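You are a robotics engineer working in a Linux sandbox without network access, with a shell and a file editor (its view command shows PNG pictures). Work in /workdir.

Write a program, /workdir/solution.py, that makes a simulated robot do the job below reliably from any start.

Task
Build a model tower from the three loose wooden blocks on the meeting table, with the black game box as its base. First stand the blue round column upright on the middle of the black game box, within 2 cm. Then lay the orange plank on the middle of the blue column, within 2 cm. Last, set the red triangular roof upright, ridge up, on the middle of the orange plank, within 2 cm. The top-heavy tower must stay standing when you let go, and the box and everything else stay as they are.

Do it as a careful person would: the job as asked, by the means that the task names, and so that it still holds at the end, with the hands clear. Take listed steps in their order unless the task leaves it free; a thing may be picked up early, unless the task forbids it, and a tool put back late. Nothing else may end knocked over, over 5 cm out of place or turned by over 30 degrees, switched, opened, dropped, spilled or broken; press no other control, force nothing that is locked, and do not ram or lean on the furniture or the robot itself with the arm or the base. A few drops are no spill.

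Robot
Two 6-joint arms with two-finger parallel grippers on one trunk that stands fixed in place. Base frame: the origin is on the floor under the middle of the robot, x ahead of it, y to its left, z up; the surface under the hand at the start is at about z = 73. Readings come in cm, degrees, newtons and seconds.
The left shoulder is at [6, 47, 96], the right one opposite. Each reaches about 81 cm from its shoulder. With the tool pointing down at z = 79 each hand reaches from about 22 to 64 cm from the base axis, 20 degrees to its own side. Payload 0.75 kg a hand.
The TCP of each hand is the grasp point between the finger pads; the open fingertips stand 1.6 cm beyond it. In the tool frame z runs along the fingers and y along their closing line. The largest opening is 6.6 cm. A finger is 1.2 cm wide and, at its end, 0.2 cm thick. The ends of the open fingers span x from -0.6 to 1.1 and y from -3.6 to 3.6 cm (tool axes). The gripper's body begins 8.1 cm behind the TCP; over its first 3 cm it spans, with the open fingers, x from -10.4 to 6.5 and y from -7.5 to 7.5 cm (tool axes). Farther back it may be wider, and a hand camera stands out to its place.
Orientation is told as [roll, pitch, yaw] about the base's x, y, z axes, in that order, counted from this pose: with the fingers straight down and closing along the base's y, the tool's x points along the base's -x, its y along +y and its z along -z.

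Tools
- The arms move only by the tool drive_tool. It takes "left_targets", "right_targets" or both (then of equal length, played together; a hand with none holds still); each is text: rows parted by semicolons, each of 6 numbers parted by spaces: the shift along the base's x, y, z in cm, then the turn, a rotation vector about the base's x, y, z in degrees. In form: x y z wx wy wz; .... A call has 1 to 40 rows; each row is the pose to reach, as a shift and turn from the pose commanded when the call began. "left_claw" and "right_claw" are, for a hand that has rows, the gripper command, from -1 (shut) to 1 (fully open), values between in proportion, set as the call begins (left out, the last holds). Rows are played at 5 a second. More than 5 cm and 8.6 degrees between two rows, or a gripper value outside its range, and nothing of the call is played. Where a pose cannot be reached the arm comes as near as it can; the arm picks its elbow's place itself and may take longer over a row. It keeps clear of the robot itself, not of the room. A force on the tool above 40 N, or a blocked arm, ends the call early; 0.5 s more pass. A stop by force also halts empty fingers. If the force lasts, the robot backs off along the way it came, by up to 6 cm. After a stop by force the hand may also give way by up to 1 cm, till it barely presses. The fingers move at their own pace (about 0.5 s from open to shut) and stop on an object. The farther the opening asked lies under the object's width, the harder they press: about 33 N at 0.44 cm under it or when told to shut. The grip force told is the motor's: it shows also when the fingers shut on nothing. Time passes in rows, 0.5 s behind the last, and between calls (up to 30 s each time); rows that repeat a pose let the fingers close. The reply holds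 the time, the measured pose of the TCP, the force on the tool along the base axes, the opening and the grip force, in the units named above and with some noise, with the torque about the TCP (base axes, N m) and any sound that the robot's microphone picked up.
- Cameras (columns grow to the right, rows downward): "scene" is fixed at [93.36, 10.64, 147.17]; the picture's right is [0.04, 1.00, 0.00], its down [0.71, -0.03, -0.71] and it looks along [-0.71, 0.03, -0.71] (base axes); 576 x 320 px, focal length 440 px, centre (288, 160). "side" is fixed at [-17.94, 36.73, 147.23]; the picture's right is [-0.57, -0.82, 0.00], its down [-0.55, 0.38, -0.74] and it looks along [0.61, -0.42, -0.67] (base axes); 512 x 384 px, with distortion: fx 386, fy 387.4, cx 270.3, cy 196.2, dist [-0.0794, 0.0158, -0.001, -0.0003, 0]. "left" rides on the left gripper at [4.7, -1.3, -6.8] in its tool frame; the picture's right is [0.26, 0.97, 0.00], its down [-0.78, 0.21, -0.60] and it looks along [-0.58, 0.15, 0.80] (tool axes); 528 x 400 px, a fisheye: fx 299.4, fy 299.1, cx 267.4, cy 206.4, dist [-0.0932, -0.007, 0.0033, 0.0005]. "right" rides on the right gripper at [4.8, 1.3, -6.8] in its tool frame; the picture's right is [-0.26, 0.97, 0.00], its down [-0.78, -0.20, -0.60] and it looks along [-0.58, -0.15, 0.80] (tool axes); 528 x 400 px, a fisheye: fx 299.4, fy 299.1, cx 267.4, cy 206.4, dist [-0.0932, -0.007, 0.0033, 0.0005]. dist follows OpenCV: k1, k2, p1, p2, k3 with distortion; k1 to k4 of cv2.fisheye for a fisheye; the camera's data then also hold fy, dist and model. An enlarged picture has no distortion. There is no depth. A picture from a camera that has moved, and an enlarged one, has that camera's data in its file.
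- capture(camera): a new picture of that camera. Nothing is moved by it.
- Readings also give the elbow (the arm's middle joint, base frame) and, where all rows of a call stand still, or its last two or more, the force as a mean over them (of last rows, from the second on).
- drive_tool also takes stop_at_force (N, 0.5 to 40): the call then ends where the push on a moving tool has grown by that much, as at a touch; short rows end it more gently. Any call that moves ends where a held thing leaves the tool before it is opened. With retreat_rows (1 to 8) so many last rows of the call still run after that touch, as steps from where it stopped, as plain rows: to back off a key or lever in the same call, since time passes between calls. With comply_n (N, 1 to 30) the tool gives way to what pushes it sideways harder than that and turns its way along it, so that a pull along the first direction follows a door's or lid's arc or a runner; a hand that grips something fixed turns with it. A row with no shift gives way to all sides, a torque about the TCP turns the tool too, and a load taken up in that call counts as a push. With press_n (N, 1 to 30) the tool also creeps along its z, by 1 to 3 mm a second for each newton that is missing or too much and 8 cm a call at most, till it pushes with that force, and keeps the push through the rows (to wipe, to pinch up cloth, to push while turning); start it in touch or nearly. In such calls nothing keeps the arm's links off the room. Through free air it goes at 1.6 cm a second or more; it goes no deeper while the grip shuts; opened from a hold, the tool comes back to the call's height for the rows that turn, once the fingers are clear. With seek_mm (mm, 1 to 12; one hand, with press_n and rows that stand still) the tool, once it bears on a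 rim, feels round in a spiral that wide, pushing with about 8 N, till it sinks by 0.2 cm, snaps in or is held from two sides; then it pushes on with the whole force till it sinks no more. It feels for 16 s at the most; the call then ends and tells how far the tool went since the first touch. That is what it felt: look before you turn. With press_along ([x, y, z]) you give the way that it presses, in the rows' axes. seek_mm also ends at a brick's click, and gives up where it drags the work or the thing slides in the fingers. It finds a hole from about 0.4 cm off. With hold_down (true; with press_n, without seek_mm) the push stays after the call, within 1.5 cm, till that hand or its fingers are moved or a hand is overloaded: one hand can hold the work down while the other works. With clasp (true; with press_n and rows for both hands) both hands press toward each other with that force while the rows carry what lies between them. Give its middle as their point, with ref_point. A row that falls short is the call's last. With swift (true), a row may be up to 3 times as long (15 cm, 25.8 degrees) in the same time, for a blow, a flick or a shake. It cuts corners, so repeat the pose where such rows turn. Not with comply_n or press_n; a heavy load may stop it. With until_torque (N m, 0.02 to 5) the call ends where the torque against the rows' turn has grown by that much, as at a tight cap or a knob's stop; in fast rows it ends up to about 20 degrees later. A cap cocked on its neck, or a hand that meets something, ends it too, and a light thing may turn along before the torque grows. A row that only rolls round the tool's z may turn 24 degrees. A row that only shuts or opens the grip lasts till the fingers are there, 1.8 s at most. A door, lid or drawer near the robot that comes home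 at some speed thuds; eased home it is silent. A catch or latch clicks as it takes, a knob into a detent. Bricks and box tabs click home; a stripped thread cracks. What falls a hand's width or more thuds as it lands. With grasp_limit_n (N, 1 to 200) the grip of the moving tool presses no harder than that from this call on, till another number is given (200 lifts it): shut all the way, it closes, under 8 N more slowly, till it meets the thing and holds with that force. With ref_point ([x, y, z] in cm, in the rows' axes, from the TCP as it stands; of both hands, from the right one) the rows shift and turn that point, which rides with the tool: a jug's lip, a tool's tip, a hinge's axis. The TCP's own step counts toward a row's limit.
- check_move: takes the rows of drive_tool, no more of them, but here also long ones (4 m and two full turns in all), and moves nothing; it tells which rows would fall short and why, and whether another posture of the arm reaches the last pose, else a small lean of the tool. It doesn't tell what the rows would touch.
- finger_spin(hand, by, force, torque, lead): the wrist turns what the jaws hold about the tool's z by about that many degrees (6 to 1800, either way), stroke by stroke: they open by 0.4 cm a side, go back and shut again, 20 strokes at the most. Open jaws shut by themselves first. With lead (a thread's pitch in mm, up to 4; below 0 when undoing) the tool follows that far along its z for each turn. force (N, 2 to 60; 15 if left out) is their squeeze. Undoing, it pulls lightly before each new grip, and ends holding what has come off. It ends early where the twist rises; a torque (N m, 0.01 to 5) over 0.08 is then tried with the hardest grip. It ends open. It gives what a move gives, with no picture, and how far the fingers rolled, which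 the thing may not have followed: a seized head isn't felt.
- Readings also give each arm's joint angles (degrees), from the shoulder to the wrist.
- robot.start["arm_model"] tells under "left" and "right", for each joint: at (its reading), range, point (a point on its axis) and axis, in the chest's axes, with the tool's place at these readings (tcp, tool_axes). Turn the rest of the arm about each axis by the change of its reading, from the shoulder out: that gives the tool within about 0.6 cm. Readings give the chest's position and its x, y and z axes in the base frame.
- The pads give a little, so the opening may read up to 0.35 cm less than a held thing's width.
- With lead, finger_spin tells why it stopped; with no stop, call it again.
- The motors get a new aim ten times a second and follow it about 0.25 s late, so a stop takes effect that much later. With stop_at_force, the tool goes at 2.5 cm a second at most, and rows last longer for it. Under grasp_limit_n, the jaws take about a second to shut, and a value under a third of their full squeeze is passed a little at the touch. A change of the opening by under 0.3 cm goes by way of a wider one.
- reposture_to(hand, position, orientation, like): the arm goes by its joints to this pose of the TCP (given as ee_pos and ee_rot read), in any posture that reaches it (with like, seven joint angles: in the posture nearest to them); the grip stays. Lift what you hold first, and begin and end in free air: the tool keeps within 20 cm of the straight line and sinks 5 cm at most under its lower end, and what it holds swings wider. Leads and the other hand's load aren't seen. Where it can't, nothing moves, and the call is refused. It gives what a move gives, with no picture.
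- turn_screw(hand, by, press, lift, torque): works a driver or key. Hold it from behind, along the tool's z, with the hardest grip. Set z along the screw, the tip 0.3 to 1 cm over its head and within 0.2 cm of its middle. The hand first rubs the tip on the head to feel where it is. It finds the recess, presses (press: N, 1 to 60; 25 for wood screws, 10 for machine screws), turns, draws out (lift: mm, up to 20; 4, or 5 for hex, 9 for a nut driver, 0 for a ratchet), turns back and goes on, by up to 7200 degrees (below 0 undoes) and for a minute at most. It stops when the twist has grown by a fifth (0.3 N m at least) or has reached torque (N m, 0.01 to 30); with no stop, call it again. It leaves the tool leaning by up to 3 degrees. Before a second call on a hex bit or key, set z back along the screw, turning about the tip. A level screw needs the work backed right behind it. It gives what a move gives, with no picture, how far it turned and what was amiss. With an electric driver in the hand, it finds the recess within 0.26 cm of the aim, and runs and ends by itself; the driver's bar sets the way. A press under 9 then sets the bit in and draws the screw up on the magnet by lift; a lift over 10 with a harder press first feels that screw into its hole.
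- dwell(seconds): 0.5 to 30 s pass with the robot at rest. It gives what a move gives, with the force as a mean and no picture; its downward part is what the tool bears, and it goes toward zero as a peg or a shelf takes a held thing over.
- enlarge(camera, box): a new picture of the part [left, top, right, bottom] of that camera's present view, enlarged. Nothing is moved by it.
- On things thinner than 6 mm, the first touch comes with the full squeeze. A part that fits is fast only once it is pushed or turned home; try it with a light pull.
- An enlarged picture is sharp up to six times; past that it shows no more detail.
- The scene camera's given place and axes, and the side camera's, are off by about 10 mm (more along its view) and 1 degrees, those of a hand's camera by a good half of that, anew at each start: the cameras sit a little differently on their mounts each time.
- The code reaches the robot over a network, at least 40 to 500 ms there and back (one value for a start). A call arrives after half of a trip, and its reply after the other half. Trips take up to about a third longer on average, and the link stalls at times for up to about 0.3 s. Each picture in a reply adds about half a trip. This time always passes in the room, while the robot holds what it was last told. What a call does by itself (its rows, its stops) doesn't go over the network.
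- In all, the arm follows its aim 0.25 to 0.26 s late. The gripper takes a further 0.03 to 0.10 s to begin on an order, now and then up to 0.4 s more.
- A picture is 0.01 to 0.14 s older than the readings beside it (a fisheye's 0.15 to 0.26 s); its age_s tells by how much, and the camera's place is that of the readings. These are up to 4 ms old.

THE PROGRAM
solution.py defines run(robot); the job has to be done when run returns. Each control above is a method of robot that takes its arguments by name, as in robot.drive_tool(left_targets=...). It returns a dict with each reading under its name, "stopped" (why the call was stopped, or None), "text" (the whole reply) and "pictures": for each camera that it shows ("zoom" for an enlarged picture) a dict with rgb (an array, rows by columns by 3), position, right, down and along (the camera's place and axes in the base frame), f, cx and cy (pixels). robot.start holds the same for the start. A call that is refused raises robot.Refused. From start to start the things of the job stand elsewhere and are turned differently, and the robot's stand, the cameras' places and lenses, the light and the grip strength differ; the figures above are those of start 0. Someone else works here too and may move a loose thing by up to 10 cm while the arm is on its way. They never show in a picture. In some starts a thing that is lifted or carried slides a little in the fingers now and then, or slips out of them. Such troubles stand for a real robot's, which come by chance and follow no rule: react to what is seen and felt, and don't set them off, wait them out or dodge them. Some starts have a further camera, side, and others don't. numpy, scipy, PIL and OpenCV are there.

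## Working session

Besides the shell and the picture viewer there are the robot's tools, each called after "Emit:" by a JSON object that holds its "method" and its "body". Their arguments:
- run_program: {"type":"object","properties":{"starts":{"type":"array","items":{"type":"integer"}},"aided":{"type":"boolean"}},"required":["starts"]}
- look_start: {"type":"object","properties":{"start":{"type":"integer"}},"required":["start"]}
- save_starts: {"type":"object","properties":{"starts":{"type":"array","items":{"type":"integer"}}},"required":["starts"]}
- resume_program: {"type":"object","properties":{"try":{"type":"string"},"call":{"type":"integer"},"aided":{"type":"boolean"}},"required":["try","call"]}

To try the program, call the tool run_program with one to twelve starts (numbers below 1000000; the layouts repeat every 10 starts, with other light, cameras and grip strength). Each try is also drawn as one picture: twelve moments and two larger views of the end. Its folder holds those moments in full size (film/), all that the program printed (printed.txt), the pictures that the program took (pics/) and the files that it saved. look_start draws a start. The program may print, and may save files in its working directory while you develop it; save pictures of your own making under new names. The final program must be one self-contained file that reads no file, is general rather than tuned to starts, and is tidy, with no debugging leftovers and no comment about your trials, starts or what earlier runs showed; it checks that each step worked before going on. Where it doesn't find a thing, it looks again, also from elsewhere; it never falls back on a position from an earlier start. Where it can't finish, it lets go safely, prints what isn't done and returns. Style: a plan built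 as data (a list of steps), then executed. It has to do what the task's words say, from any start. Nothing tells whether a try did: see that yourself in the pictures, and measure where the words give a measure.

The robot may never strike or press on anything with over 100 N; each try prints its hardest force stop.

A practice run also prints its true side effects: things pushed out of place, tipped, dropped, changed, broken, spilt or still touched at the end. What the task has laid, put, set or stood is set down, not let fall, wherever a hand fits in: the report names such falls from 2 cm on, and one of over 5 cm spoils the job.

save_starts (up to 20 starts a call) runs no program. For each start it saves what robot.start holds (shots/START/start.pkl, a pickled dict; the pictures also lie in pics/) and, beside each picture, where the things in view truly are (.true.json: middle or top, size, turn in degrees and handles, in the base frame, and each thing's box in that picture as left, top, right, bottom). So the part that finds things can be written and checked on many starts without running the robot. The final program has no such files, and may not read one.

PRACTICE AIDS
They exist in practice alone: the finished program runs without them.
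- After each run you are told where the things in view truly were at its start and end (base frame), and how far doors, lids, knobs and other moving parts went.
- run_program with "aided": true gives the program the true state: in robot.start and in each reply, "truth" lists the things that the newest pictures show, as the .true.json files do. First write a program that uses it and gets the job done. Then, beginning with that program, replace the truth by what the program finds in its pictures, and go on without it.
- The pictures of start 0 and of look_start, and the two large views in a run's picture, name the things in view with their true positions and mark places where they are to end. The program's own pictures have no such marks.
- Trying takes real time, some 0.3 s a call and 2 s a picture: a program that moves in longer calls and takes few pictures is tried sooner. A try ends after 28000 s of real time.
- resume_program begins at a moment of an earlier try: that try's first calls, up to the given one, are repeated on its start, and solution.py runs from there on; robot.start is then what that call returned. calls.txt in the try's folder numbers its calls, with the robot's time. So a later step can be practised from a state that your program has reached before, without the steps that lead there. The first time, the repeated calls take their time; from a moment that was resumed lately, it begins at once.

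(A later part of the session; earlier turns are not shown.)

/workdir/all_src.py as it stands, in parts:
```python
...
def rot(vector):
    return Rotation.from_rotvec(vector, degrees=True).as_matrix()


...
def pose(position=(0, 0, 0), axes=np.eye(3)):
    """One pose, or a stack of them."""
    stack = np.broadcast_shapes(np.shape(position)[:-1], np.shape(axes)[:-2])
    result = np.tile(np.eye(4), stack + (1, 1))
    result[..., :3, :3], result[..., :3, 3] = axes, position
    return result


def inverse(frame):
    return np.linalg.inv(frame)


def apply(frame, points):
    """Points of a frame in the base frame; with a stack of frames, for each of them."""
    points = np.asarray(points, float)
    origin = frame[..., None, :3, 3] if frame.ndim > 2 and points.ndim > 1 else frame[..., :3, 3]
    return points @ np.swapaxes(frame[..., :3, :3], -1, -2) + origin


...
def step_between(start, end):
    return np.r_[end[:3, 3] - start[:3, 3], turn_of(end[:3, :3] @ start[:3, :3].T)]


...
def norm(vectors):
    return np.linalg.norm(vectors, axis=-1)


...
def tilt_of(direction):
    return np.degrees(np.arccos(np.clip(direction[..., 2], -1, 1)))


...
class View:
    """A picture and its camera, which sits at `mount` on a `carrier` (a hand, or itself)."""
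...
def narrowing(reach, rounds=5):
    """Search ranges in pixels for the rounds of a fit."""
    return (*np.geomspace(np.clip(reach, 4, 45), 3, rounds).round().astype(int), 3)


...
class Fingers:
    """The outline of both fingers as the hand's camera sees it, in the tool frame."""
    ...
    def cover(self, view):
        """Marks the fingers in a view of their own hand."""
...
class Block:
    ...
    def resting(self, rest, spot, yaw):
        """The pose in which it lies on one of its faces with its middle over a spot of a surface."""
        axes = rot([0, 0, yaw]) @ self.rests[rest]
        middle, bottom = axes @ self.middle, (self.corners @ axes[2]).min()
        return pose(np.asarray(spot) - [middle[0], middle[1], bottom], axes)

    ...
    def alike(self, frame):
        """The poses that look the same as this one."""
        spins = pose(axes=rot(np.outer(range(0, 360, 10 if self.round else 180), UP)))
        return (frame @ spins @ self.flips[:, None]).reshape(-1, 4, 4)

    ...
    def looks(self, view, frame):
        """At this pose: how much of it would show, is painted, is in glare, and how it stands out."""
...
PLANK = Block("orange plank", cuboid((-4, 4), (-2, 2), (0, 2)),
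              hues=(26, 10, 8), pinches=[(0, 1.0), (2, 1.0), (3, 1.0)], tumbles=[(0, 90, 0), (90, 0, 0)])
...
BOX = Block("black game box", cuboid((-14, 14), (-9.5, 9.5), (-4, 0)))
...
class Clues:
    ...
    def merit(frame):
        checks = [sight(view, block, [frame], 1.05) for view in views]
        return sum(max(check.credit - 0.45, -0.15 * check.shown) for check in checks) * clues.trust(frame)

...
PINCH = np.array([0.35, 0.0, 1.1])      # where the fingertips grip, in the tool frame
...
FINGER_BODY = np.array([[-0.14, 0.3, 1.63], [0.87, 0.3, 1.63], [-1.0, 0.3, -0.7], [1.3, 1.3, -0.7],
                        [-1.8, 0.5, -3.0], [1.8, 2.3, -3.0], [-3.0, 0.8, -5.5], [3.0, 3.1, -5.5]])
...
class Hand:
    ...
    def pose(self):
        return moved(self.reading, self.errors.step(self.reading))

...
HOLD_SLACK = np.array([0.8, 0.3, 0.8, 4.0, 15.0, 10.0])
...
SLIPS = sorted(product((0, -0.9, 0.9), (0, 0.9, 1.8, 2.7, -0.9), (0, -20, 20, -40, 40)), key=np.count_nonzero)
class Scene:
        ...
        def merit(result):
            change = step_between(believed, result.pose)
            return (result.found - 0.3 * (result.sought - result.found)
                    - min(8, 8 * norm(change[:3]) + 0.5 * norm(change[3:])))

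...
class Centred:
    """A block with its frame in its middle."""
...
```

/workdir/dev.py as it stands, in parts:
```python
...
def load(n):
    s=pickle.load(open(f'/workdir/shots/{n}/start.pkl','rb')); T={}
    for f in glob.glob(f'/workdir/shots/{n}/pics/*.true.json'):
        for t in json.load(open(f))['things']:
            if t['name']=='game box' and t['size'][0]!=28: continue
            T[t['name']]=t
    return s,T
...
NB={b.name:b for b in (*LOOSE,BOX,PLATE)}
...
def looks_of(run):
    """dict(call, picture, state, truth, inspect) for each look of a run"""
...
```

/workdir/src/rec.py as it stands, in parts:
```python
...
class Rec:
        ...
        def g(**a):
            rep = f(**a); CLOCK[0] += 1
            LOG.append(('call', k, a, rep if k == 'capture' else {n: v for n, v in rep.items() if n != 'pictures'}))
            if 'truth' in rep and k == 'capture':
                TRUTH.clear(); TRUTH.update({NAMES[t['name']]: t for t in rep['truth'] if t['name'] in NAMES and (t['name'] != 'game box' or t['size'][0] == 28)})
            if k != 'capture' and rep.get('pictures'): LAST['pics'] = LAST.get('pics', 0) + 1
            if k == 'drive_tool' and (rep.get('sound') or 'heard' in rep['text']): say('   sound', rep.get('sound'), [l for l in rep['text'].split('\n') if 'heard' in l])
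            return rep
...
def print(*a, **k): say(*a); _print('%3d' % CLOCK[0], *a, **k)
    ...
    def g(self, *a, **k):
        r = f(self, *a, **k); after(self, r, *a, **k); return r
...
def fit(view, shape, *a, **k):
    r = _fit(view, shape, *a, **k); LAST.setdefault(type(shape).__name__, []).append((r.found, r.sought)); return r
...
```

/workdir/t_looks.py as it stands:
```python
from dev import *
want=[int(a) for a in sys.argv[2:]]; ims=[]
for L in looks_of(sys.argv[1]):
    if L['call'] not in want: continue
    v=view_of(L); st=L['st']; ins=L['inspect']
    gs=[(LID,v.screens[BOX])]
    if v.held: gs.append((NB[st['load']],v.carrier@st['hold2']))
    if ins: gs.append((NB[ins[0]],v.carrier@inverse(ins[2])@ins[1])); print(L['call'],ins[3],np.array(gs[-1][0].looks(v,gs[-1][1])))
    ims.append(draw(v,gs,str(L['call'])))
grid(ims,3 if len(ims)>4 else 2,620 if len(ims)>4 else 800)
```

Emit:
{"method": "run_program", "body": {"starts": [25,60,12,21,73,74,76,77,78,69], "aided": true}}

```text
start 25: the program ran to its end; ended at 242 s after 160 calls; force stops 0; side effects: none; picture: runs/014_start25/film.png
truly, at the start (base frame, cm): toy column middle [42.2, 23.0, 75.5], turned 50.0 degrees; game box middle [36.2, 6.5, 75.0], turned 127.0 degrees; toy plank middle [55.2, 18.5, 74.0], turned -135.0 degrees; toy roof middle [25.7, -17.3, 74.7], turned -135.0 degrees; torn carton front flap middle [51.2, 58.0, 96.6], turned to 100.0 degrees (shut 0.0, open 130.0); bag of wetsuits middle [69.2, 48.5, 91.3], turned -118.0 degrees; torn carton middle [69.2, 48.5, 83.0], turned -118.0 degrees
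truly, at the end (base frame, cm): toy column middle [36.3, 6.4, 79.5], turned 53.0 degrees; game box middle [36.2, 6.5, 75.0], turned 127.0 degrees; toy plank middle [36.2, 6.1, 83.0], turned 158.0 degrees; toy roof middle [36.4, 6.1, 85.7], turned 17.0 degrees; torn carton front flap middle [51.2, 58.0, 96.6], turned to 100.0 degrees (shut 0.0, open 130.0)
truly, parts that move: torn carton front flap turns from 0 (shut) to 130 (open) degrees: 100 at the start, 100 to 100 on the way, 100 at the end

start 60: the program ran to its end; ended at 229 s after 147 calls; force stops 0; side effects: none; picture: runs/014_start60/film.png
truly, at the start (base frame, cm): toy column middle [42.4, 24.5, 75.5], turned 152.0 degrees; game box middle [44.4, 1.1, 75.0], turned 140.0 degrees; toy plank middle [49.8, 18.3, 74.0], turned -135.0 degrees; toy roof middle [26.0, -12.6, 74.7], turned -135.0 degrees; torn carton front flap middle [54.7, 61.5, 96.6], turned to 100.0 degrees (shut 0.0, open 130.0); bag of wetsuits middle [72.7, 52.0, 91.3], turned -118.0 degrees; torn carton middle [72.7, 52.0, 83.0], turned -118.0 degrees
truly, at the end (base frame, cm): toy column middle [44.5, 1.1, 79.5], turned 0.0 degrees; game box middle [44.4, 1.1, 75.0], turned 140.0 degrees; toy plank middle [44.6, 1.1, 83.0], turned -81.0 degrees; toy roof middle [44.5, 1.2, 85.7], turned 79.0 degrees; torn carton front flap middle [54.7, 61.5, 96.6], turned to 100.0 degrees (shut 0.0, open 130.0)
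truly, parts that move: torn carton front flap turns from 0 (shut) to 130 (open) degrees: 100 at the start, 100 to 100 on the way, 100 at the end

start 12: the program ran to its end; ended at 497 s after 309 calls; force stops 0; side effects: none; picture: runs/014_start12/film.png
truly, at the start (base frame, cm): toy column middle [52.5, 4.0, 75.5], turned -135.0 degrees; game box middle [49.5, -12.0, 75.0], turned 132.0 degrees; toy plank middle [55.2, 13.2, 74.0], turned -135.0 degrees; toy roof middle [28.8, -15.8, 74.7], turned -135.0 degrees
truly, at the end (base frame, cm): toy column middle [49.5, -12.0, 79.5], turned -141.0 degrees; game box middle [49.5, -12.1, 75.0], turned 132.0 degrees; toy plank middle [49.6, -11.9, 83.0], turned -119.0 degrees; toy roof middle [49.5, -12.0, 85.7], turned 70.0 degrees; torn carton front flap middle [51.2, 58.0, 96.6], turned to 100.0 degrees (shut 0.0, open 130.0)
truly, parts that move: torn carton front flap turns from 0 (shut) to 130 (open) degrees: 100 at the start, 100 to 100 on the way, 100 at the end
120 Trouble: there is no place to put the orange plank down.
154 Trouble: the orange plank is no longer between the fingers.

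start 21: the program ran to its end; ended at 250 s after 174 calls; force stops 0; side effects: none; picture: runs/014_start21/film.png
truly, at the start (base frame, cm): toy column middle [43.4, 6.8, 75.5], turned -172.0 degrees; game box middle [52.3, -6.1, 75.0], turned -135.0 degrees; toy plank middle [52.6, 17.1, 74.0], turned -135.0 degrees; toy roof middle [25.5, -14.7, 74.7], turned -135.0 degrees; torn carton front flap middle [54.7, 61.5, 96.6], turned to 100.0 degrees (shut 0.0, open 130.0)
truly, at the end (base frame, cm): toy column middle [52.5, -6.1, 79.5], turned -150.0 degrees; game box middle [52.3, -6.1, 75.0], turned -135.0 degrees; toy plank middle [52.2, -6.0, 83.0], turned 133.0 degrees; toy roof middle [52.2, -5.9, 85.7], turned 82.0 degrees; torn carton front flap middle [54.7, 61.5, 96.6], turned to 100.0 degrees (shut 0.0, open 130.0)
truly, parts that move: torn carton front flap turns from 0 (shut) to 130 (open) degrees: 100 at the start, 100 to 100 on the way, 100 at the end
 90 Trouble: the orange plank could not be brought onto its place.

start 73: the program ran to its end; ended at 266 s after 164 calls; force stops 0; side effects: none; picture: runs/014_start73/film.png
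truly, at the start (base frame, cm): toy column middle [43.9, 34.0, 75.5], turned 121.0 degrees; game box middle [51.3, 0.1, 75.0], turned -31.0 degrees; toy plank middle [59.9, 18.7, 74.0], turned -135.0 degrees; toy roof middle [25.0, -10.3, 74.7], turned -135.0 degrees; torn carton front flap middle [54.8, 61.5, 96.6], turned to 100.0 degrees (shut 0.0, open 130.0); bag of wetsuits middle [72.7, 52.0, 91.3], turned -118.0 degrees
truly, at the end (base frame, cm): toy column middle [51.2, 0.0, 79.5], turned 27.0 degrees; game box middle [51.3, 0.1, 75.0], turned -31.0 degrees; toy plank middle [51.3, 0.0, 83.0], turned 139.0 degrees; toy roof middle [51.2, 0.1, 85.7], turned -41.0 degrees; torn carton front flap middle [54.8, 61.5, 96.6], turned to 100.0 degrees (shut 0.0, open 130.0)
truly, parts that move: torn carton front flap turns from 0 (shut) to 130 (open) degrees: 100 at the start, 100 to 100 on the way, 100 at the end

start 74: the program ran to its end; ended at 243 s after 173 calls; force stops 0; side effects: none; picture: runs/014_start74/film.png
truly, at the start (base frame, cm): toy column middle [46.4, 7.5, 75.5], turned 27.0 degrees; game box middle [42.2, -18.9, 75.0], turned 94.0 degrees; toy plank middle [67.3, -20.8, 74.0], turned 180.0 degrees; toy roof middle [24.4, -19.4, 74.7], turned 180.0 degrees
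truly, at the end (base frame, cm): toy column middle [42.3, -19.0, 79.5], turned 39.0 degrees; game box middle [42.2, -18.9, 75.0], turned 94.0 degrees; toy plank middle [42.5, -19.1, 83.0], turned 163.0 degrees; toy roof middle [42.8, -19.1, 85.7], turned -19.0 degrees; game box middle [39.9, -66.8, 80.7], turned -81.0 degrees; game box middle [39.3, -64.3, 75.6], turned -77.0 degrees
 15 Trouble: the blue column is not where it was seen.

start 76: the program ran to its end; ended at 213 s after 169 calls; force stops 0; side effects: none; picture: runs/014_start76/film.png
truly, at the start (base frame, cm): toy column middle [50.3, 21.8, 75.5], turned 86.0 degrees; game box middle [51.8, -3.8, 75.0], turned -56.0 degrees; toy plank middle [63.6, 18.2, 74.0], turned -135.0 degrees; toy roof middle [29.0, -17.8, 74.7], turned -135.0 degrees; torn carton front flap middle [61.8, 54.5, 96.6], turned to 100.0 degrees (shut 0.0, open 130.0)
truly, at the end (base frame, cm): toy column middle [51.7, -3.9, 79.5], turned 22.0 degrees; game box middle [51.8, -3.8, 75.0], turned -56.0 degrees; toy plank middle [51.8, -4.0, 83.0], turned 136.0 degrees; toy roof middle [52.1, -4.0, 85.7], turned 5.0 degrees; torn carton front flap middle [61.8, 54.5, 96.6], turned to 100.0 degrees (shut 0.0, open 130.0)
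truly, parts that move: torn carton front flap turns from 0 (shut) to 130 (open) degrees: 100 at the start, 100 to 100 on the way, 100 at the end
  4 Trouble: the blue column is not where it was seen.

start 77: the program ran to its end; ended at 240 s after 178 calls; force stops 0; side effects: none; picture: runs/014_start77/film.png
truly, at the start (base frame, cm): toy column middle [50.3, 32.6, 75.5], turned 63.0 degrees; game box middle [51.8, 4.6, 75.0], turned 14.0 degrees; toy plank middle [42.6, 33.4, 74.0], turned -135.0 degrees; toy roof middle [21.5, -3.0, 74.7], turned -135.0 degrees; torn carton front flap middle [54.8, 61.5, 96.6], turned to 100.0 degrees (shut 0.0, open 130.0)
truly, at the end (base frame, cm): toy column middle [51.5, 4.5, 79.5], turned 76.0 degrees; game box middle [51.8, 4.6, 75.0], turned 14.0 degrees; toy plank middle [51.6, 4.5, 83.0], turned 135.0 degrees; toy roof middle [51.9, 4.5, 85.7], turned -45.0 degrees; torn carton front flap middle [54.8, 61.5, 96.6], turned to 100.0 degrees (shut 0.0, open 130.0)
truly, parts that move: torn carton front flap turns from 0 (shut) to 130 (open) degrees: 100 at the start, 100 to 100 on the way, 100 at the end
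 16 Trouble: the blue column is not where it was seen.

start 78: the program ran to its end; ended at 195 s after 150 calls; force stops 0; side effects: none; picture: runs/014_start78/film.png
truly, at the start (base frame, cm): toy column middle [45.2, 5.9, 75.5], turned 13.0 degrees; game box middle [45.3, -14.7, 75.0], turned 72.0 degrees; toy plank middle [67.2, -14.5, 74.0], turned -180.0 degrees; toy roof middle [22.4, -20.9, 74.7], turned -180.0 degrees; game box middle [39.9, -56.8, 80.7], turned -81.0 degrees; game box middle [39.3, -54.3, 75.6], turned -77.0 degrees
truly, at the end (base frame, cm): toy column middle [45.4, -14.7, 79.5], turned -34.0 degrees; game box middle [45.3, -14.7, 75.0], turned 73.0 degrees; toy plank middle [45.2, -14.6, 83.0], turned 153.0 degrees; toy roof middle [45.3, -14.8, 85.7], turned -27.0 degrees; game box middle [39.9, -56.8, 80.7], turned -81.0 degrees; game box middle [39.3, -54.3, 75.6], turned -77.0 degrees

start 69: the program ran to its end; ended at 328 s after 206 calls; force stops 0; side effects: none; picture: runs/014_start69/film.png
truly, at the start (base frame, cm): toy column middle [39.6, 25.6, 75.5], turned 147.0 degrees; game box middle [41.3, -9.2, 75.0], turned -135.0 degrees; toy plank middle [47.7, 14.5, 74.0], turned -135.0 degrees; toy roof middle [29.8, -31.0, 74.7], turned -135.0 degrees; torn carton front flap middle [51.2, 50.9, 96.6], turned to 100.0 degrees (shut 0.0, open 130.0); bag of wetsuits middle [69.2, 41.4, 91.3], turned -118.0 degrees
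truly, at the end (base frame, cm): toy column middle [41.4, -9.1, 79.5], turned 63.0 degrees; game box middle [41.3, -9.2, 75.0], turned -135.0 degrees; toy plank middle [41.5, -9.1, 83.0], turned 126.0 degrees; toy roof middle [41.5, -9.1, 85.7], turned -65.0 degrees; torn carton front flap middle [51.2, 50.9, 96.6], turned to 100.0 degrees (shut 0.0, open 130.0)
truly, parts that move: torn carton front flap turns from 0 (shut) to 130 (open) degrees: 100 at the start, 100 to 100 on the way, 100 at the end
 16 Trouble: the blue column is not where it was seen.
149 Trouble: the red roof is no longer between the fingers.
```

```bash
cd /workdir; grep -v "eased\|inspect" runs/014_start12/dbg.txt | awk '$1>=45 && $1<=215' | cut -c1-215; echo ======; awk '$1>=66 && $1<=105' runs/014_start21/dbg.txt | cut -c1-215
```

```text
 45    look l lid  roll -1.0 off [0.9 0.7 0.5] [-3.2 -0.6  0.3] sd 0.63 load [0.9, 0.92] max 0.92 of 2 w 3.40 mid [0.02 0.02 0.96] err [-0.62 -0.1  -0.  ] tilt 0.3/1
 48    touch_down True gap 0.39 moved [-0.07  0.05 -0.36  0.02  0.26 -0.05]
 52    look l lid 68/73 68/73 68/73. roll -1.1 off [1.2 0.6 0.6] [-3.1 -1.3  0.8] sd 0.40 
 52   PUT [inf, inf, inf]
 52 LEG carry blue column right cost 0.0 along 0 skew 0 [36.5  3.1 75.6] yaw 40 lean 15 d 53.8 q [-7. 49. 24.] 
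 52   route l worst 0.1 top 101
 53   route r worst 0.0 top 103
 56    look r lid 181/201 182/201 182/201. roll 2.0 off [0.4 1.1 0.2] [ 1.8 -1.4  0.1] sd 0.17 
 66    look r lid 35/50 35/50 34/50. roll 1.8 off [0.4 1.3 0.2] [ 1.6 -1.3  0.1] sd 0.21 
 75    look r lid 11/16 12/16 12/15. roll 1.9 off [0.4 1.2 0.3] [ 1.5 -1.2  0.1] sd 0.43 
 76    shut 3.44
 78    look r lid 3/5 3/5 3/5. roll 2.0 off [0.6 1.3 0.3] [ 1.6 -1.2  0.1] sd 0.44 load [0.88, 0.85] max 0.88 of 2 w 3.44 mid [ 0.12 -0.01  1.  ] err [0.15 0.01 0.03] tilt 0.5/0
 78   place [ 50.3 -11.4  79.3] yaw 43 lean 14 d 52.2 q [ 1. 50. -5.]
 78   route r worst 0.0 top 83
 81    look r lid 250/254 250/254 250/254. roll 2.0 off [0.7 1.2 0.1] [ 0.7 -1.6 -0.1] sd 0.11 load [0.84, 0.88] max 0.88 of 2 w 3.44 mid [ 0.08 -0.03  1.01] err [-0.04 -0.01 -0.04] tilt 2.9/2
 87    look r lid 213/215 213/215 214/216. roll 2.0 off [0.7 1.3 0.1] [ 0.8 -1.5 -0.1] sd 0.07 load [0.77, 0.76] max 0.84 of 76 w 3.44 mid [ 0.09 -0.03  1.01] err [-0.02  0.03 -0.  ] tilt 0.0/1
 90    look r lid 186/193 186/193 186/194. roll 2.0 off [0.7 1.3 0.1] [ 0.8 -1.4 -0.1] sd 0.08 load [0.72, 0.72] max 0.79 of 76 w 3.44 mid [ 0.07 -0.    1.03] err [-0.03  0.08 -0.05] tilt 1.5/1
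 93    touch_down True gap 0.50 moved [ 0.08  0.06 -0.57  0.22 -0.22  0.  ]
 97    look r lid 276/284 276/284 276/284. roll 2.0 off [0.7 1.1 0.1] [ 0.7 -1.4 -0.1] sd 0.15 
 97   PUT [0.18, inf, inf]
 97 LEG carry orange plank left cost 9.8 along 0 skew -12 [55.9 14.2 74.1] yaw 35 lean 23 d 57.3 q [ 24.  65. -85.] RELAY [33.  3.]
 97   route r worst 0.0 top 101
 98   route l worst 1.1 top 103
101    look l lid  roll -2.8 off [0.9 0.6 0.1] [-2.5 -0.7 -1. ] sd 0.72 
111    look l lid  roll -2.7 off [ 0.8  0.7 -0.2] [-2.8 -0.1 -0.9] sd 0.64 
117    look l lid  roll -2.7 off [ 0.8  0.7 -0.2] [-2.8  0.  -0.9] sd 0.59 
118    shut 3.97
120    look l lid  roll -2.7 off [ 0.9  0.7 -0.2] [-2.9  0.  -0.9] sd 0.54 load [0.79, 0.99] max 0.99 of 2 w 3.97 mid [ 0.47 -0.    0.94] err [ 0.58 -0.38  0.07] tilt 2.6/1
120   place None
120 Trouble: there is no place to put the orange plank down.
120   place None
120   place None
121    touch_down True gap -0.12 moved [ 0.01 -0.01  0.   -0.05  0.08  0.09]
123   route l worst 2.2 top 101
129 survey {'me box': ([50.4, -11.3, 77.0], 133, 0), 'd roof': ([30.1, -14.9, 73.0], 49, 0), ' plank': ([55.9, 13.8, 73.0], 36, 0), 'column': ([50.4, -11.1, 77.0], -149, 0)} cpu 58
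129 LEG carry orange plank left cost 8.6 along 0 skew 0 [55.9 13.8 74.1] yaw 36 lean 23 d 57.8 q [ 24.  67. -86.] RELAY [33.  3.]
129   route l worst 1.7 top 104
132    look l lid  roll -0.2 off [ 0.6  0.6 -0.1] [-2.9  1.3 -0.6] sd 0.67 
142    look l lid  roll -0.3 off [ 0.6  0.6 -0.1] [-2.9  1.3 -0.6] sd 0.62 
150    look l lid  roll -0.3 off [ 0.7  0.6 -0.3] [-2.8  1.3 -0.6] sd 0.58 
151    shut 3.89
153    look l lid  roll -0.1 off [ 0.7  0.6 -0.3] [-2.7  1.5 -0.5] sd 0.53 load [0.91, 0.99] max 0.99 of 2 w 3.89 mid [ 0.25 -0.    1.21] err [ 0.43 -0.46  0.12] tilt 0.9/0
153   place [33.   3.1 74.1] yaw -90 lean 22 d 45.1 q [-24.  29.  56.]
153   route l worst 3.4 top 78
154 Trouble: the orange plank is no longer between the fingers.
155   route l worst 0.0 top 101
161 survey {'me box': ([50.4, -11.3, 77.0], 133, 0), 'd roof': ([30.1, -14.9, 73.0], 49, 0), ' plank': ([54.3, 15.0, 73.0], 27, 0), 'column': ([50.4, -11.1, 77.0], -149, 0)} cpu 82
161 LEG carry orange plank left cost 6.5 along 0 skew 0 [54.3 15.  74.1] yaw -153 lean -23 d 54.4 q [26. 55. 98.] RELAY [33.  6.]
161   route l worst 0.2 top 103
164    look l lid 47/49 47/49 47/48. roll 1.1 off [ 0.5  1.  -0.2] [-2.7  2.  -0.4] sd 0.40 
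174    look l lid  roll 0.7 off [ 0.5  0.9 -0.1] [-2.5  1.7 -0.6] sd 0.52 
179    look l lid  roll 0.6 off [ 0.5  0.9 -0.2] [-2.4  1.8 -0.6] sd 0.52 
180    shut 3.89
182    look l lid  roll 0.7 off [ 0.5  0.9 -0.2] [-2.5  2.1 -0.5] sd 0.50 load [0.99, 0.99] max 0.99 of 2 w 3.89 mid [0.31 0.01 1.  ] err [ 0.12 -0.3  -0.  ] tilt 0.7/0
182   place [33.   6.1 73.9] yaw -120 lean -22 d 53.2 q [19. 72. 48.]
182   route l worst 0.2 top 79
185    look l lid 38/41 38/41 38/41. roll 1.7 off [ 0.2  0.9 -0.3] [-2.5  3.3  0.8] sd 0.35 load [0.6, 0.97] max 0.97 of 2 w 3.89 mid [0.07 0.07 1.54] err [ 0.04  0.13 -0.19] tilt 3.6/2
192    look l lid  roll 1.6 off [ 0.2  0.9 -0.3] [-2.3  3.3  0.8] sd 0.45 load [0.83, 0.93] max 0.93 of 2 w 3.89 mid [-0.    0.04  1.66] err [ 0.03  0.   -0.03] tilt 4.0/3
195    look l lid  roll 1.6 off [ 0.2  0.9 -0.3] [-2.4  3.2  0.7] sd 0.48 load [0.98, 1.0] max 1.00 of 2 w 3.89 mid [-0.01  0.04  1.66] err [-0.01  0.08 -0.01] tilt 1.5/1
196    touch_down True gap -0.12 moved [ 0.02  0.01 -0.01 -0.22  0.   -0.03]
200    look l lid 60/68 60/68 61/68. roll 1.9 off [ 0.2  0.7 -0.3] [-2.5  3.3  1. ] sd 0.30 
200   PUT [0.18, inf, inf]
200 LEG carry orange plank right cost 0.8 along 0 skew 0 [32.7  6.2 74.1] yaw 60 lean 22 d 51.8 q [-3. 34.  6.] 
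200   route l worst 0.3 top 101
201   route r worst 0.0 top 103
204    look r lid 124/128 124/128 125/128. roll 2.1 off [0.5 1.3 0.2] [ 1.6 -0.9 -0. ] sd 0.28 
======
 66      eased, miss [-0.04  0.02  0.03  0.04 -0.02 -0.2 ]
 68    look l lid  roll -2.8 off [-1.1  1.8 -0. ] [-0.8  0.2 -0.3] sd 0.60 
 68      inspect orange plank True credit 0.90 shown 1.00 pinch [ 0.02 -0.07  1.13] err [ 0.31 -0.21  0.  ] tilt 0.0/0
 69    shut 3.89
 71    look l lid  roll -2.7 off [-1.1  1.8 -0. ] [-1.2  0.8 -0.2] sd 0.54 load [0.97, 0.95] max 0.97 of 2 w 3.89 mid [ 0.41 -0.    1.17] err [ 0.3  -0.18  0.02] tilt 0.5/0
 71   place [51.5 -4.2 83.1] yaw -45 lean 36 d 56.5 q [ 4. 37. -6.]
 71   vantage [4.28 8.47 0.  ]
 71   route l worst 0.3 top 87
 74    look l lid 29/32 29/32 29/33. roll -2.7 off [-1.   1.8  0.2] [-1.2 -0.4 -0.3] sd 0.43 load [0.95, 0.66] max 0.95 of 2 w 3.89 mid [ 0.42 -0.    1.17] err [-0.   -0.32 -0.29] tilt 2.9/4
 74      inspect blue column True credit 0.90 shown 1.00 pinch [ 5.54 -8.09  9.01] err [-0.02 -0.29 -0.  ] tilt 0.0/0
 74   route l worst 1.4 top 87
 77    look l lid 30/39 30/39 30/40. roll -2.6 off [-1.   1.9  0.3] [-1.1 -0.4 -0.3] sd 0.41 load [0.9, 0.92] max 0.92 of 2 w 3.89 mid [0.44 0.04 1.25] err [ 0.13 -0.1  -0.26] tilt 2.3/2
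 83      eased, miss [ 0.03 -0.    0.37 -0.07  0.01 -0.21]
 85    look l lid 51/53 51/53 51/53. roll -2.8 off [-1.1  1.9  0.4] [-1.1 -0.5 -0.3] sd 0.30 load [0.8, 0.8] max 0.92 of 76 w 3.89 mid [0.44 0.02 1.23] err [-0.03 -0.18 -0.19] tilt 0.2/0
 87      eased, miss [ 0.1  -0.05  0.31 -0.24 -0.    0.33]
 89    look l lid 69/91 69/91 69/91. roll -2.8 off [-1.1  1.9  0.4] [-1.  -0.6 -0.3] sd 0.19 load [0.78, 0.85] max 0.88 of 76 w 3.89 mid [-1.3   0.08  0.6 ] err [ 0.73 -0.87  1.46] tilt 37.7/0
 90 Trouble: the orange plank could not be brought onto its place.
 90   place None
 90   place None
```

```bash
cd /workdir; awk '$1>=90 && $1<=125' runs/014_start21/dbg.txt | grep -v eased | cut -c1-215; OMP_NUM_THREADS=1 python t_looks.py 014_start21 77 85 89 74; cat > /tmp/t.py <<'EOF'
from dev import *
for L in looks_of('014_start12'):
    if L['call']==120:
        st=L['st']; hold=st['hold2']; f=PLANK.resting(0,[33,3,73],0)
        for a in PLANK.alike(f):
            t=a@inverse(hold); fing=FINGER_BODY+[0,3.3,0]; fing=apply(t,np.vstack([fing,fing*[1,-1,1]]))
            print(tilt_of(-t[:3,2]), t[2,1], fing[:,2].min()-73)
EOF
PYTHONPATH=. python /tmp/t.py
```

```text
 90 Trouble: the orange plank could not be brought onto its place.
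 90   place None
 90   place None
117    touch_down True gap 11.14 moved [ 0.64 -0.56 -3.18 -3.35 -2.91 -0.05]
119   route l worst 0.1 top 101
125 survey {'me box': ([51.3, -4.0, 77.0], -135, 0), 'column': ([51.5, -4.2, 77.0], 125, 0), 'd roof': ([24.1, -12.9, 73.0], 46, 0), ' plank': ([51.3, -3.9, 82.0], 133, 0)} cpu 53
125 LEG carry red roof right cost 4.0 along 0 skew 0 [ 24.1 -12.9  74.5] yaw 46 lean -30 d 49.2 q [ 6. 80.  9.] 
125   route r worst 0.0 top 104
74 0.8954718244342683 [1.   0.99 0.   1.13]Traceback (most recent call last):
  File "/tmp/t.py", line 1, in <module>
    from dev import *
  File "/workdir/dev.py", line 3, in <module>
    exec(compile(src,'/workdir/all_src.py','exec')); open('/workdir/all_src.py','w').write(src)
    ~~~~^^^^^^^^^^^^^^^^^^^^^^^^^^^^^^^^^^^^^^^^^^^
  File "/workdir/all_src.py", line 15, in <module>
    import cv2
ModuleNotFoundError: No module named 'cv2'
```

View /workdir/view/a.png

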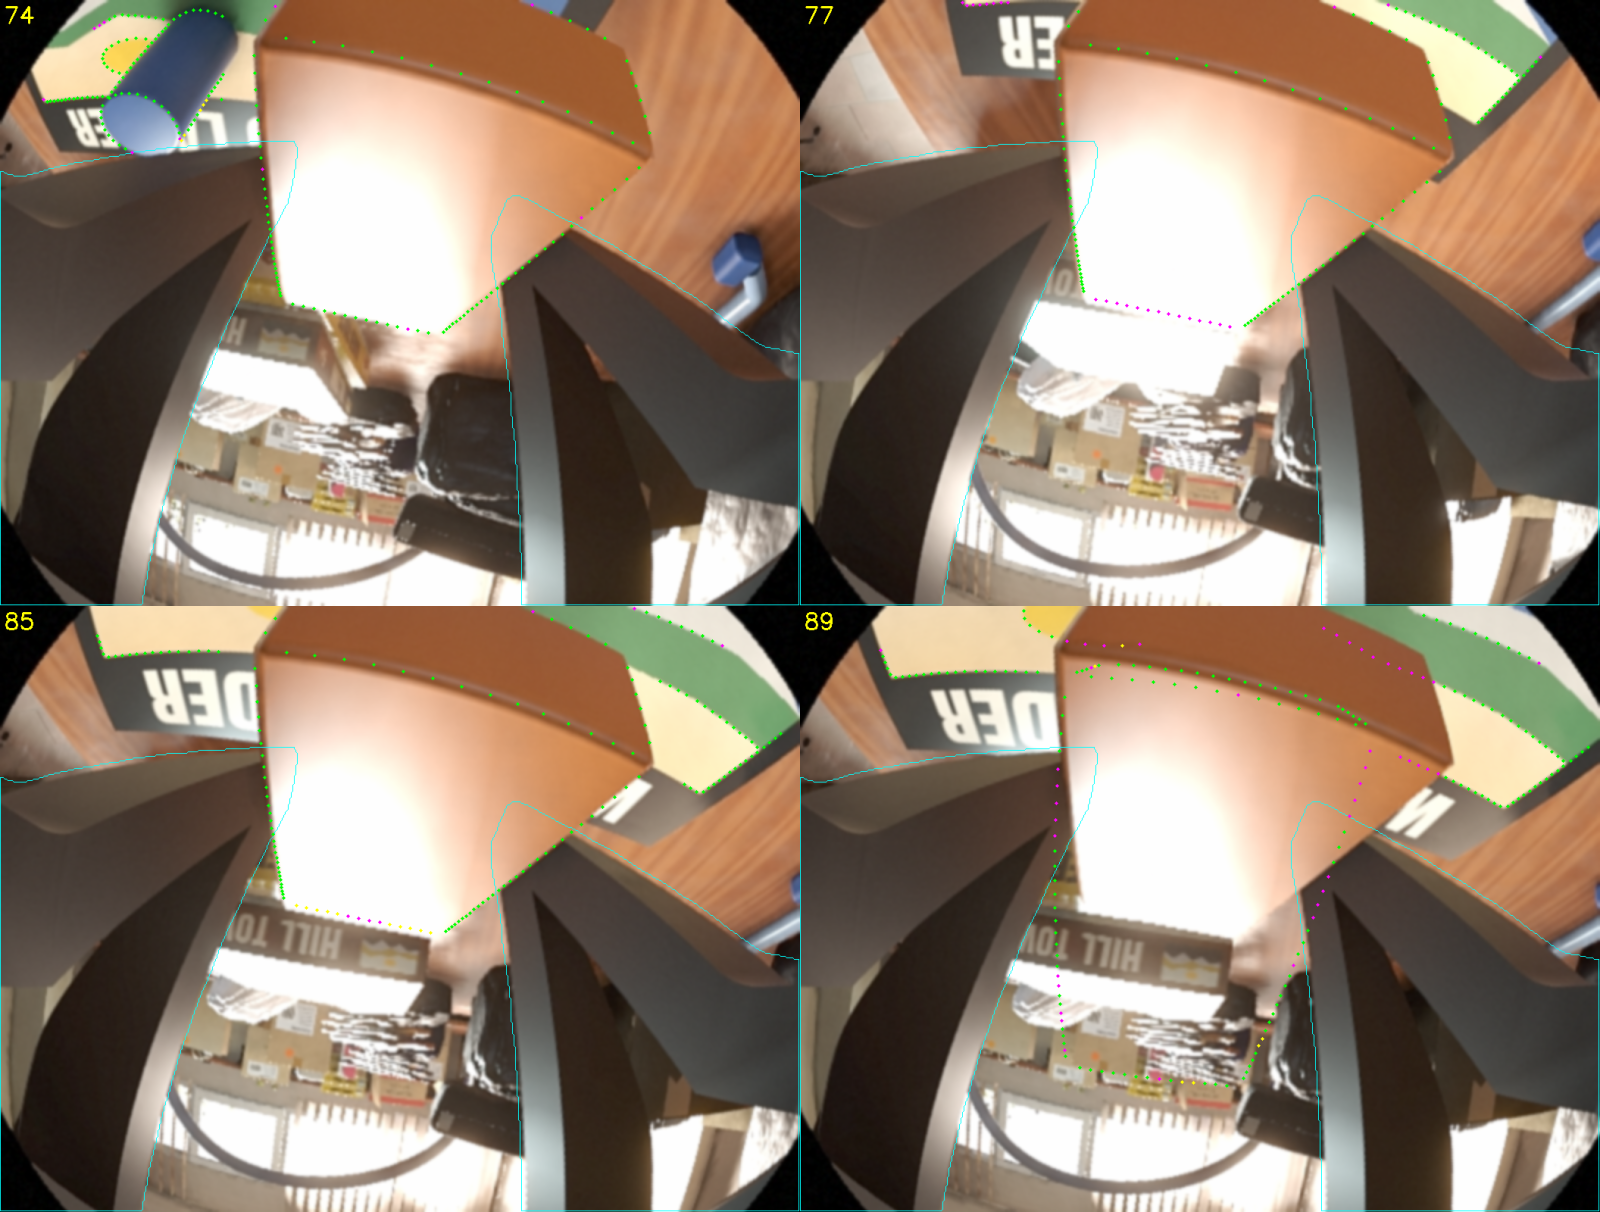

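```bash
cd /workdir; cp /tmp/t.py t_tmp.py; OMP_NUM_THREADS=1 python t_tmp.py; OMP_NUM_THREADS=1 python mk_held.py
cat > t_held2.py <<'EOF'
# all slip hypotheses for each held look, from the hold that is known to be good; cached for trying merits
from dev import *
S=pickle.load(open('held.pkl','rb')); part=int(sys.argv[1]); rows=[]
for seq in S[part::2]:
    block=NB[seq[0]['load']]; hold=seq[0]['hold']
    for L in seq:
        view=View(L['pic'],np.eye(4),mount=L['mount']); Fingers(L['opening']).cover(view); view.screens={BOX:inverse(L['pose'])@L['poses'][BOX.name]}
        bel=hold@pose(block.middle); fits=[fit(view,Centred(block),bel,HOLD_SLACK/8,narrowing(8))]; down=-L['pose'][2,:3]*[1,0,1]
        for ahead,drop,swing in SLIPS:
            start=pose(PINCH+ahead*np.cross([0,1,0],down)+drop*down,rot([0,swing,0]))@pose(-PINCH)@bel
            fits.append(fit(view,Centred(block),start,HOLD_SLACK,narrowing(30,6)))
        bad=(L['run'],L['call']) in [('014_start21',89)] or L['run']=='013_start69' and 36<L['call']<60
        good=hold if bad else L['hold2']; g=good@pose(block.middle)
        def off(p):
            s=step_between(g,p)
            if block.round: s[3:]-=g[:3,2]*(s[3:]@g[:3,2])
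            return norm(s[:3]),norm(s[3:])
        rows.append((L['run'],L['call'],block.name,[(r.found,r.sought,*[norm(x) for x in np.split(step_between(bel,r.pose),2)],*off(r.pose),*block.looks(view,r.pose@pose(-block.middle))) for r in fits]))
        hold=good
pickle.dump(rows,open(f'/tmp/hyp{part}.pkl','wb'))
EOF
export OMP_NUM_THREADS=1; time (python t_held2.py 0 & python t_held2.py 1; wait)
```

```text
20.6711925190469 0.03697236194387415 0.08536080415758818
20.6711925190469 0.03697236194387415 0.08536080415758818
159.3288074809531 -0.036972361943874155 -6.399643898003944
159.3288074809531 -0.036972361943874155 -6.399643898003944
149 651
Still running in the background as job /tmp/bash_jobs.1000/ab506f4022ea (pid 5882).
```

```bash
cd /workdir; cat > t_merit.py <<'EOF'
import pickle, numpy as np
rows=pickle.load(open('/tmp/hyp0.pkl','rb'))+pickle.load(open('/tmp/hyp1.pkl','rb'))
def test(name,merit,stop=.85,show=False):
    bad=[]; margins=[]; n=0
    for run,call,b,H in rows:
        H=np.array(H); m=merit(H); sup=H[:,0]/np.maximum(1,H[:,1]); best=0
        for i in range(1,len(H)):
            if m[i]>m[best]: best=i
            if sup[best]>stop: break
        n+=i
        wrong=(H[:,4]>.6)|(H[:,5]>9)
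        if wrong[best]: bad.append((run,call,b,H[best,4:6].round(1).tolist()))
        if wrong.any() and (~wrong).any(): margins.append((round(m[~wrong].max()-m[wrong].max(),1),run,call,b[-5:]))
    margins.sort(); print(name,'bad',bad,'| margins',[x[0].item() for x in margins[:10]],'fits',round(n/len(rows),1))
    if show: print(margins[:10])
pen=lambda H,cap=8: np.minimum(cap,8*H[:,2]+.5*H[:,3])
for k in (.3,1,1.5,2.5):
    test(f'count k={k}',lambda H:H[:,0]-k*(H[:,1]-H[:,0])-pen(H)*(1+k)/1.3)
for soft in (5,20):
    test(f'support soft={soft}',lambda H:100*H[:,0]/(H[:,1]+soft)-pen(H),show=True)
fill=lambda H:np.minimum(1,H[:,7]+H[:,8])
for w in (20,40):
    test(f'support+fill {w}',lambda H:100*H[:,0]/(H[:,1]+10)-pen(H)+w*fill(H),show=True)
EOF
python t_merit.py
```

```text
count k=0.3 bad [('006_start1', 73, 'orange plank', [0.3, 24.1]), ('006_start1', 77, 'orange plank', [0.5, 21.5]), ('006_start1', 86, 'orange plank', [0.5, 21.6]), ('006_start1', 90, 'orange plank', [0.6, 21.5]), ('014_start21', 89, 'orange plank', [1.9, 38.0])] | margins [-38.4, -30.1, -29.7, -25.3, -7.1, -7.0, -6.7, -6.1, -5.7, -4.4] fits 8.3
count k=1 bad [('006_start1', 73, 'orange plank', [0.3, 24.1]), ('006_start1', 77, 'orange plank', [0.5, 21.5]), ('006_start1', 86, 'orange plank', [0.5, 21.6]), ('006_start1', 90, 'orange plank', [0.6, 21.5]), ('014_start12', 26, 'blue column', [0.6, 18.4])] | margins [-57.9, -33.8, -33.2, -32.0, -0.7, -0.3, 0.9, 1.4, 1.8, 1.8] fits 8.2
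count k=1.5 bad [('006_start1', 73, 'orange plank', [0.3, 24.1]), ('006_start1', 77, 'orange plank', [0.5, 21.5]), ('006_start1', 86, 'orange plank', [0.5, 21.6]), ('006_start1', 90, 'orange plank', [0.6, 21.5]), ('014_start12', 26, 'blue column', [0.6, 18.4])] | margins [-71.8, -37.2, -36.4, -35.7, -4.8, 1.3, 1.6, 3.5, 3.6, 4.2] fits 8.2
count k=2.5 bad [('006_start1', 73, 'orange plank', [0.3, 24.1]), ('006_start1', 77, 'orange plank', [0.5, 21.5]), ('006_start1', 86, 'orange plank', [0.5, 21.6]), ('006_start1', 90, 'orange plank', [0.6, 21.5]), ('013_start61', 89, 'orange plank', [2.0, 24.9]), ('014_start12', 26, 'blue column', [0.6, 18.4]), ('007_start5', 38, 'blue column', [0.6, 37.6]), ('007_start5', 46, 'blue column', [1.1, 42.2]), ('008_start6', 78, 'orange plank', [2.0, 22.5])] | margins [-94.9, -47.7, -41.6, -41.2, -13.2, -11.1, -4.4, -1.2, -0.1, 1.4] fits 7.9
support soft=5 bad [('006_start1', 73, 'orange plank', [0.3, 24.1]), ('006_start1', 77, 'orange plank', [0.5, 21.5]), ('006_start1', 86, 'orange plank', [0.5, 21.6]), ('006_start1', 90, 'orange plank', [0.6, 21.5]), ('013_start61', 89, 'orange plank', [2.0, 24.9]), ('014_start12', 26, 'blue column', [0.6, 18.4]), ('014_start25', 34, 'blue column', [1.5, 41.4]), ('007_start5', 28, 'blue column', [1.3, 53.1]), ('007_start5', 38, 'blue column', [0.6, 37.6]), ('007_start5', 46, 'blue column', [1.1, 42.2]), ('008_start6', 78, 'orange plank', [2.0, 22.5])] | margins [-34.8, -18.7, -16.3, -16.1, -5.9, -3.3, -3.1, -2.9, -2.8, -2.4] fits 7.7
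[(np.float64(-34.8), '006_start1', 77, 'plank'), (np.float64(-18.7), '006_start1', 73, 'plank'), (np.float64(-16.3), '006_start1', 86, 'plank'), (np.float64(-16.1), '006_start1', 90, 'plank'), (np.float64(-5.9), '007_start5', 46, 'olumn'), (np.float64(-3.3), '007_start5', 38, 'olumn'), (np.float64(-3.1), '008_start6', 75, 'plank'), (np.float64(-2.9), '014_start12', 26, 'olumn'), (np.float64(-2.8), '008_start6', 78, 'plank'), (np.float64(-2.4), '013_start61', 89, 'plank')]
support soft=20 bad [('006_start1', 73, 'orange plank', [0.3, 24.1]), ('006_start1', 77, 'orange plank', [0.5, 21.5]), ('006_start1', 86, 'orange plank', [0.5, 21.6]), ('006_start1', 90, 'orange plank', [0.6, 21.5])] | margins [-29.7, -18.6, -15.8, -15.4, 0.3, 0.9, 1.5, 1.6, 1.9, 2.3] fits 8.1
[(np.float64(-29.7), '006_start1', 77, 'plank'), (np.float64(-18.6), '006_start1', 73, 'plank'), (np.float64(-15.8), '006_start1', 90, 'plank'), (np.float64(-15.4), '006_start1', 86, 'plank'), (np.float64(0.3), '013_start47', 38, 'olumn'), (np.float64(0.9), '014_start12', 26, 'olumn'), (np.float64(1.5), '009_start10', 116, 'olumn'), (np.float64(1.6), '008_start6', 75, 'plank'), (np.float64(1.9), '013_start47', 26, 'olumn'), (np.float64(2.3), '008_start7', 146, ' roof')]
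support+fill 20 bad [('006_start1', 73, 'orange plank', [0.3, 24.1]), ('006_start1', 77, 'orange plank', [0.5, 21.5]), ('006_start1', 86, 'orange plank', [0.5, 21.6]), ('006_start1', 90, 'orange plank', [0.6, 21.5]), ('009_start15', 217, 'blue column', [1.1, 33.3]), ('013_start61', 89, 'orange plank', [2.0, 24.9]), ('014_start12', 26, 'blue column', [0.6, 18.4]), ('014_start25', 34, 'blue column', [1.5, 41.4]), ('007_start5', 28, 'blue column', [1.3, 53.1]), ('007_start5', 38, 'blue column', [0.6, 37.6]), ('007_start5', 46, 'blue column', [1.1, 42.2]), ('008_start6', 78, 'orange plank', [2.0, 22.5]), ('009_start15', 179, 'blue column', [0.8, 26.5])] | margins [-33.0, -19.3, -16.3, -16.2, -5.2, -3.7, -1.7, -1.3, -1.1, -1.1] fits 7.6
[(np.float64(-33.0), '006_start1', 77, 'plank'), (np.float64(-19.3), '006_start1', 73, 'plank'), (np.float64(-16.3), '006_start1', 90, 'plank'), (np.float64(-16.2), '006_start1', 86, 'plank'), (np.float64(-5.2), '009_start10', 116, 'olumn'), (np.float64(-3.7), '007_start5', 46, 'olumn'), (np.float64(-1.7), '009_start10', 112, 'olumn'), (np.float64(-1.3), '009_start15', 217, 'olumn'), (np.float64(-1.1), '007_start5', 38, 'olumn'), (np.float64(-1.1), '014_start12', 26, 'olumn')]
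support+fill 40 bad [('006_start1', 73, 'orange plank', [0.3, 24.1]), ('006_start1', 77, 'orange plank', [0.5, 21.5]), ('006_start1', 86, 'orange plank', [0.5, 21.6]), ('006_start1', 90, 'orange plank', [0.6, 21.5]), ('009_start15', 217, 'blue column', [1.1, 33.3]), ('013_start61', 89, 'orange plank', [2.0, 24.9]), ('013_start68', 49, 'blue column', [1.0, 33.0]), ('013_start68', 59, 'blue column', [0.9, 38.8]), ('014_start12', 26, 'blue column', [0.6, 18.4]), ('014_start25', 25, 'blue column', [0.4, 18.9]), ('014_start25', 34, 'blue column', [1.5, 41.4]), ('007_start5', 28, 'blue column', [1.3, 53.1]), ('007_start5', 38, 'blue column', [0.6, 37.6]), ('007_start5', 46, 'blue column', [1.1, 42.2]), ('008_start6', 78, 'orange plank', [2.0, 22.5]), ('009_start15', 179, 'blue column', [0.9, 27.4]), ('010_start42', 59, 'blue column', [2.8, 51.5]), ('010_start42', 64, 'blue column', [2.6, 51.5])] | margins [-33.0, -19.8, -16.3, -16.3, -10.2, -8.9, -6.7, -6.6, -6.2, -5.0] fits 7.6
[(np.float64(-33.0), '006_start1', 77, 'plank'), (np.float64(-19.8), '006_start1', 73, 'plank'), (np.float64(-16.3), '006_start1', 86, 'plank'), (np.float64(-16.3), '006_start1', 90, 'plank'), (np.float64(-10.2), '009_start10', 116, 'olumn'), (np.float64(-8.9), '009_start15', 217, 'olumn'), (np.float64(-6.7), '013_start68', 49, 'olumn'), (np.float64(-6.6), '009_start10', 112, 'olumn'), (np.float64(-6.2), '007_start5', 46, 'olumn'), (np.float64(-5.0), '009_start10', 103, 'olumn')]
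```

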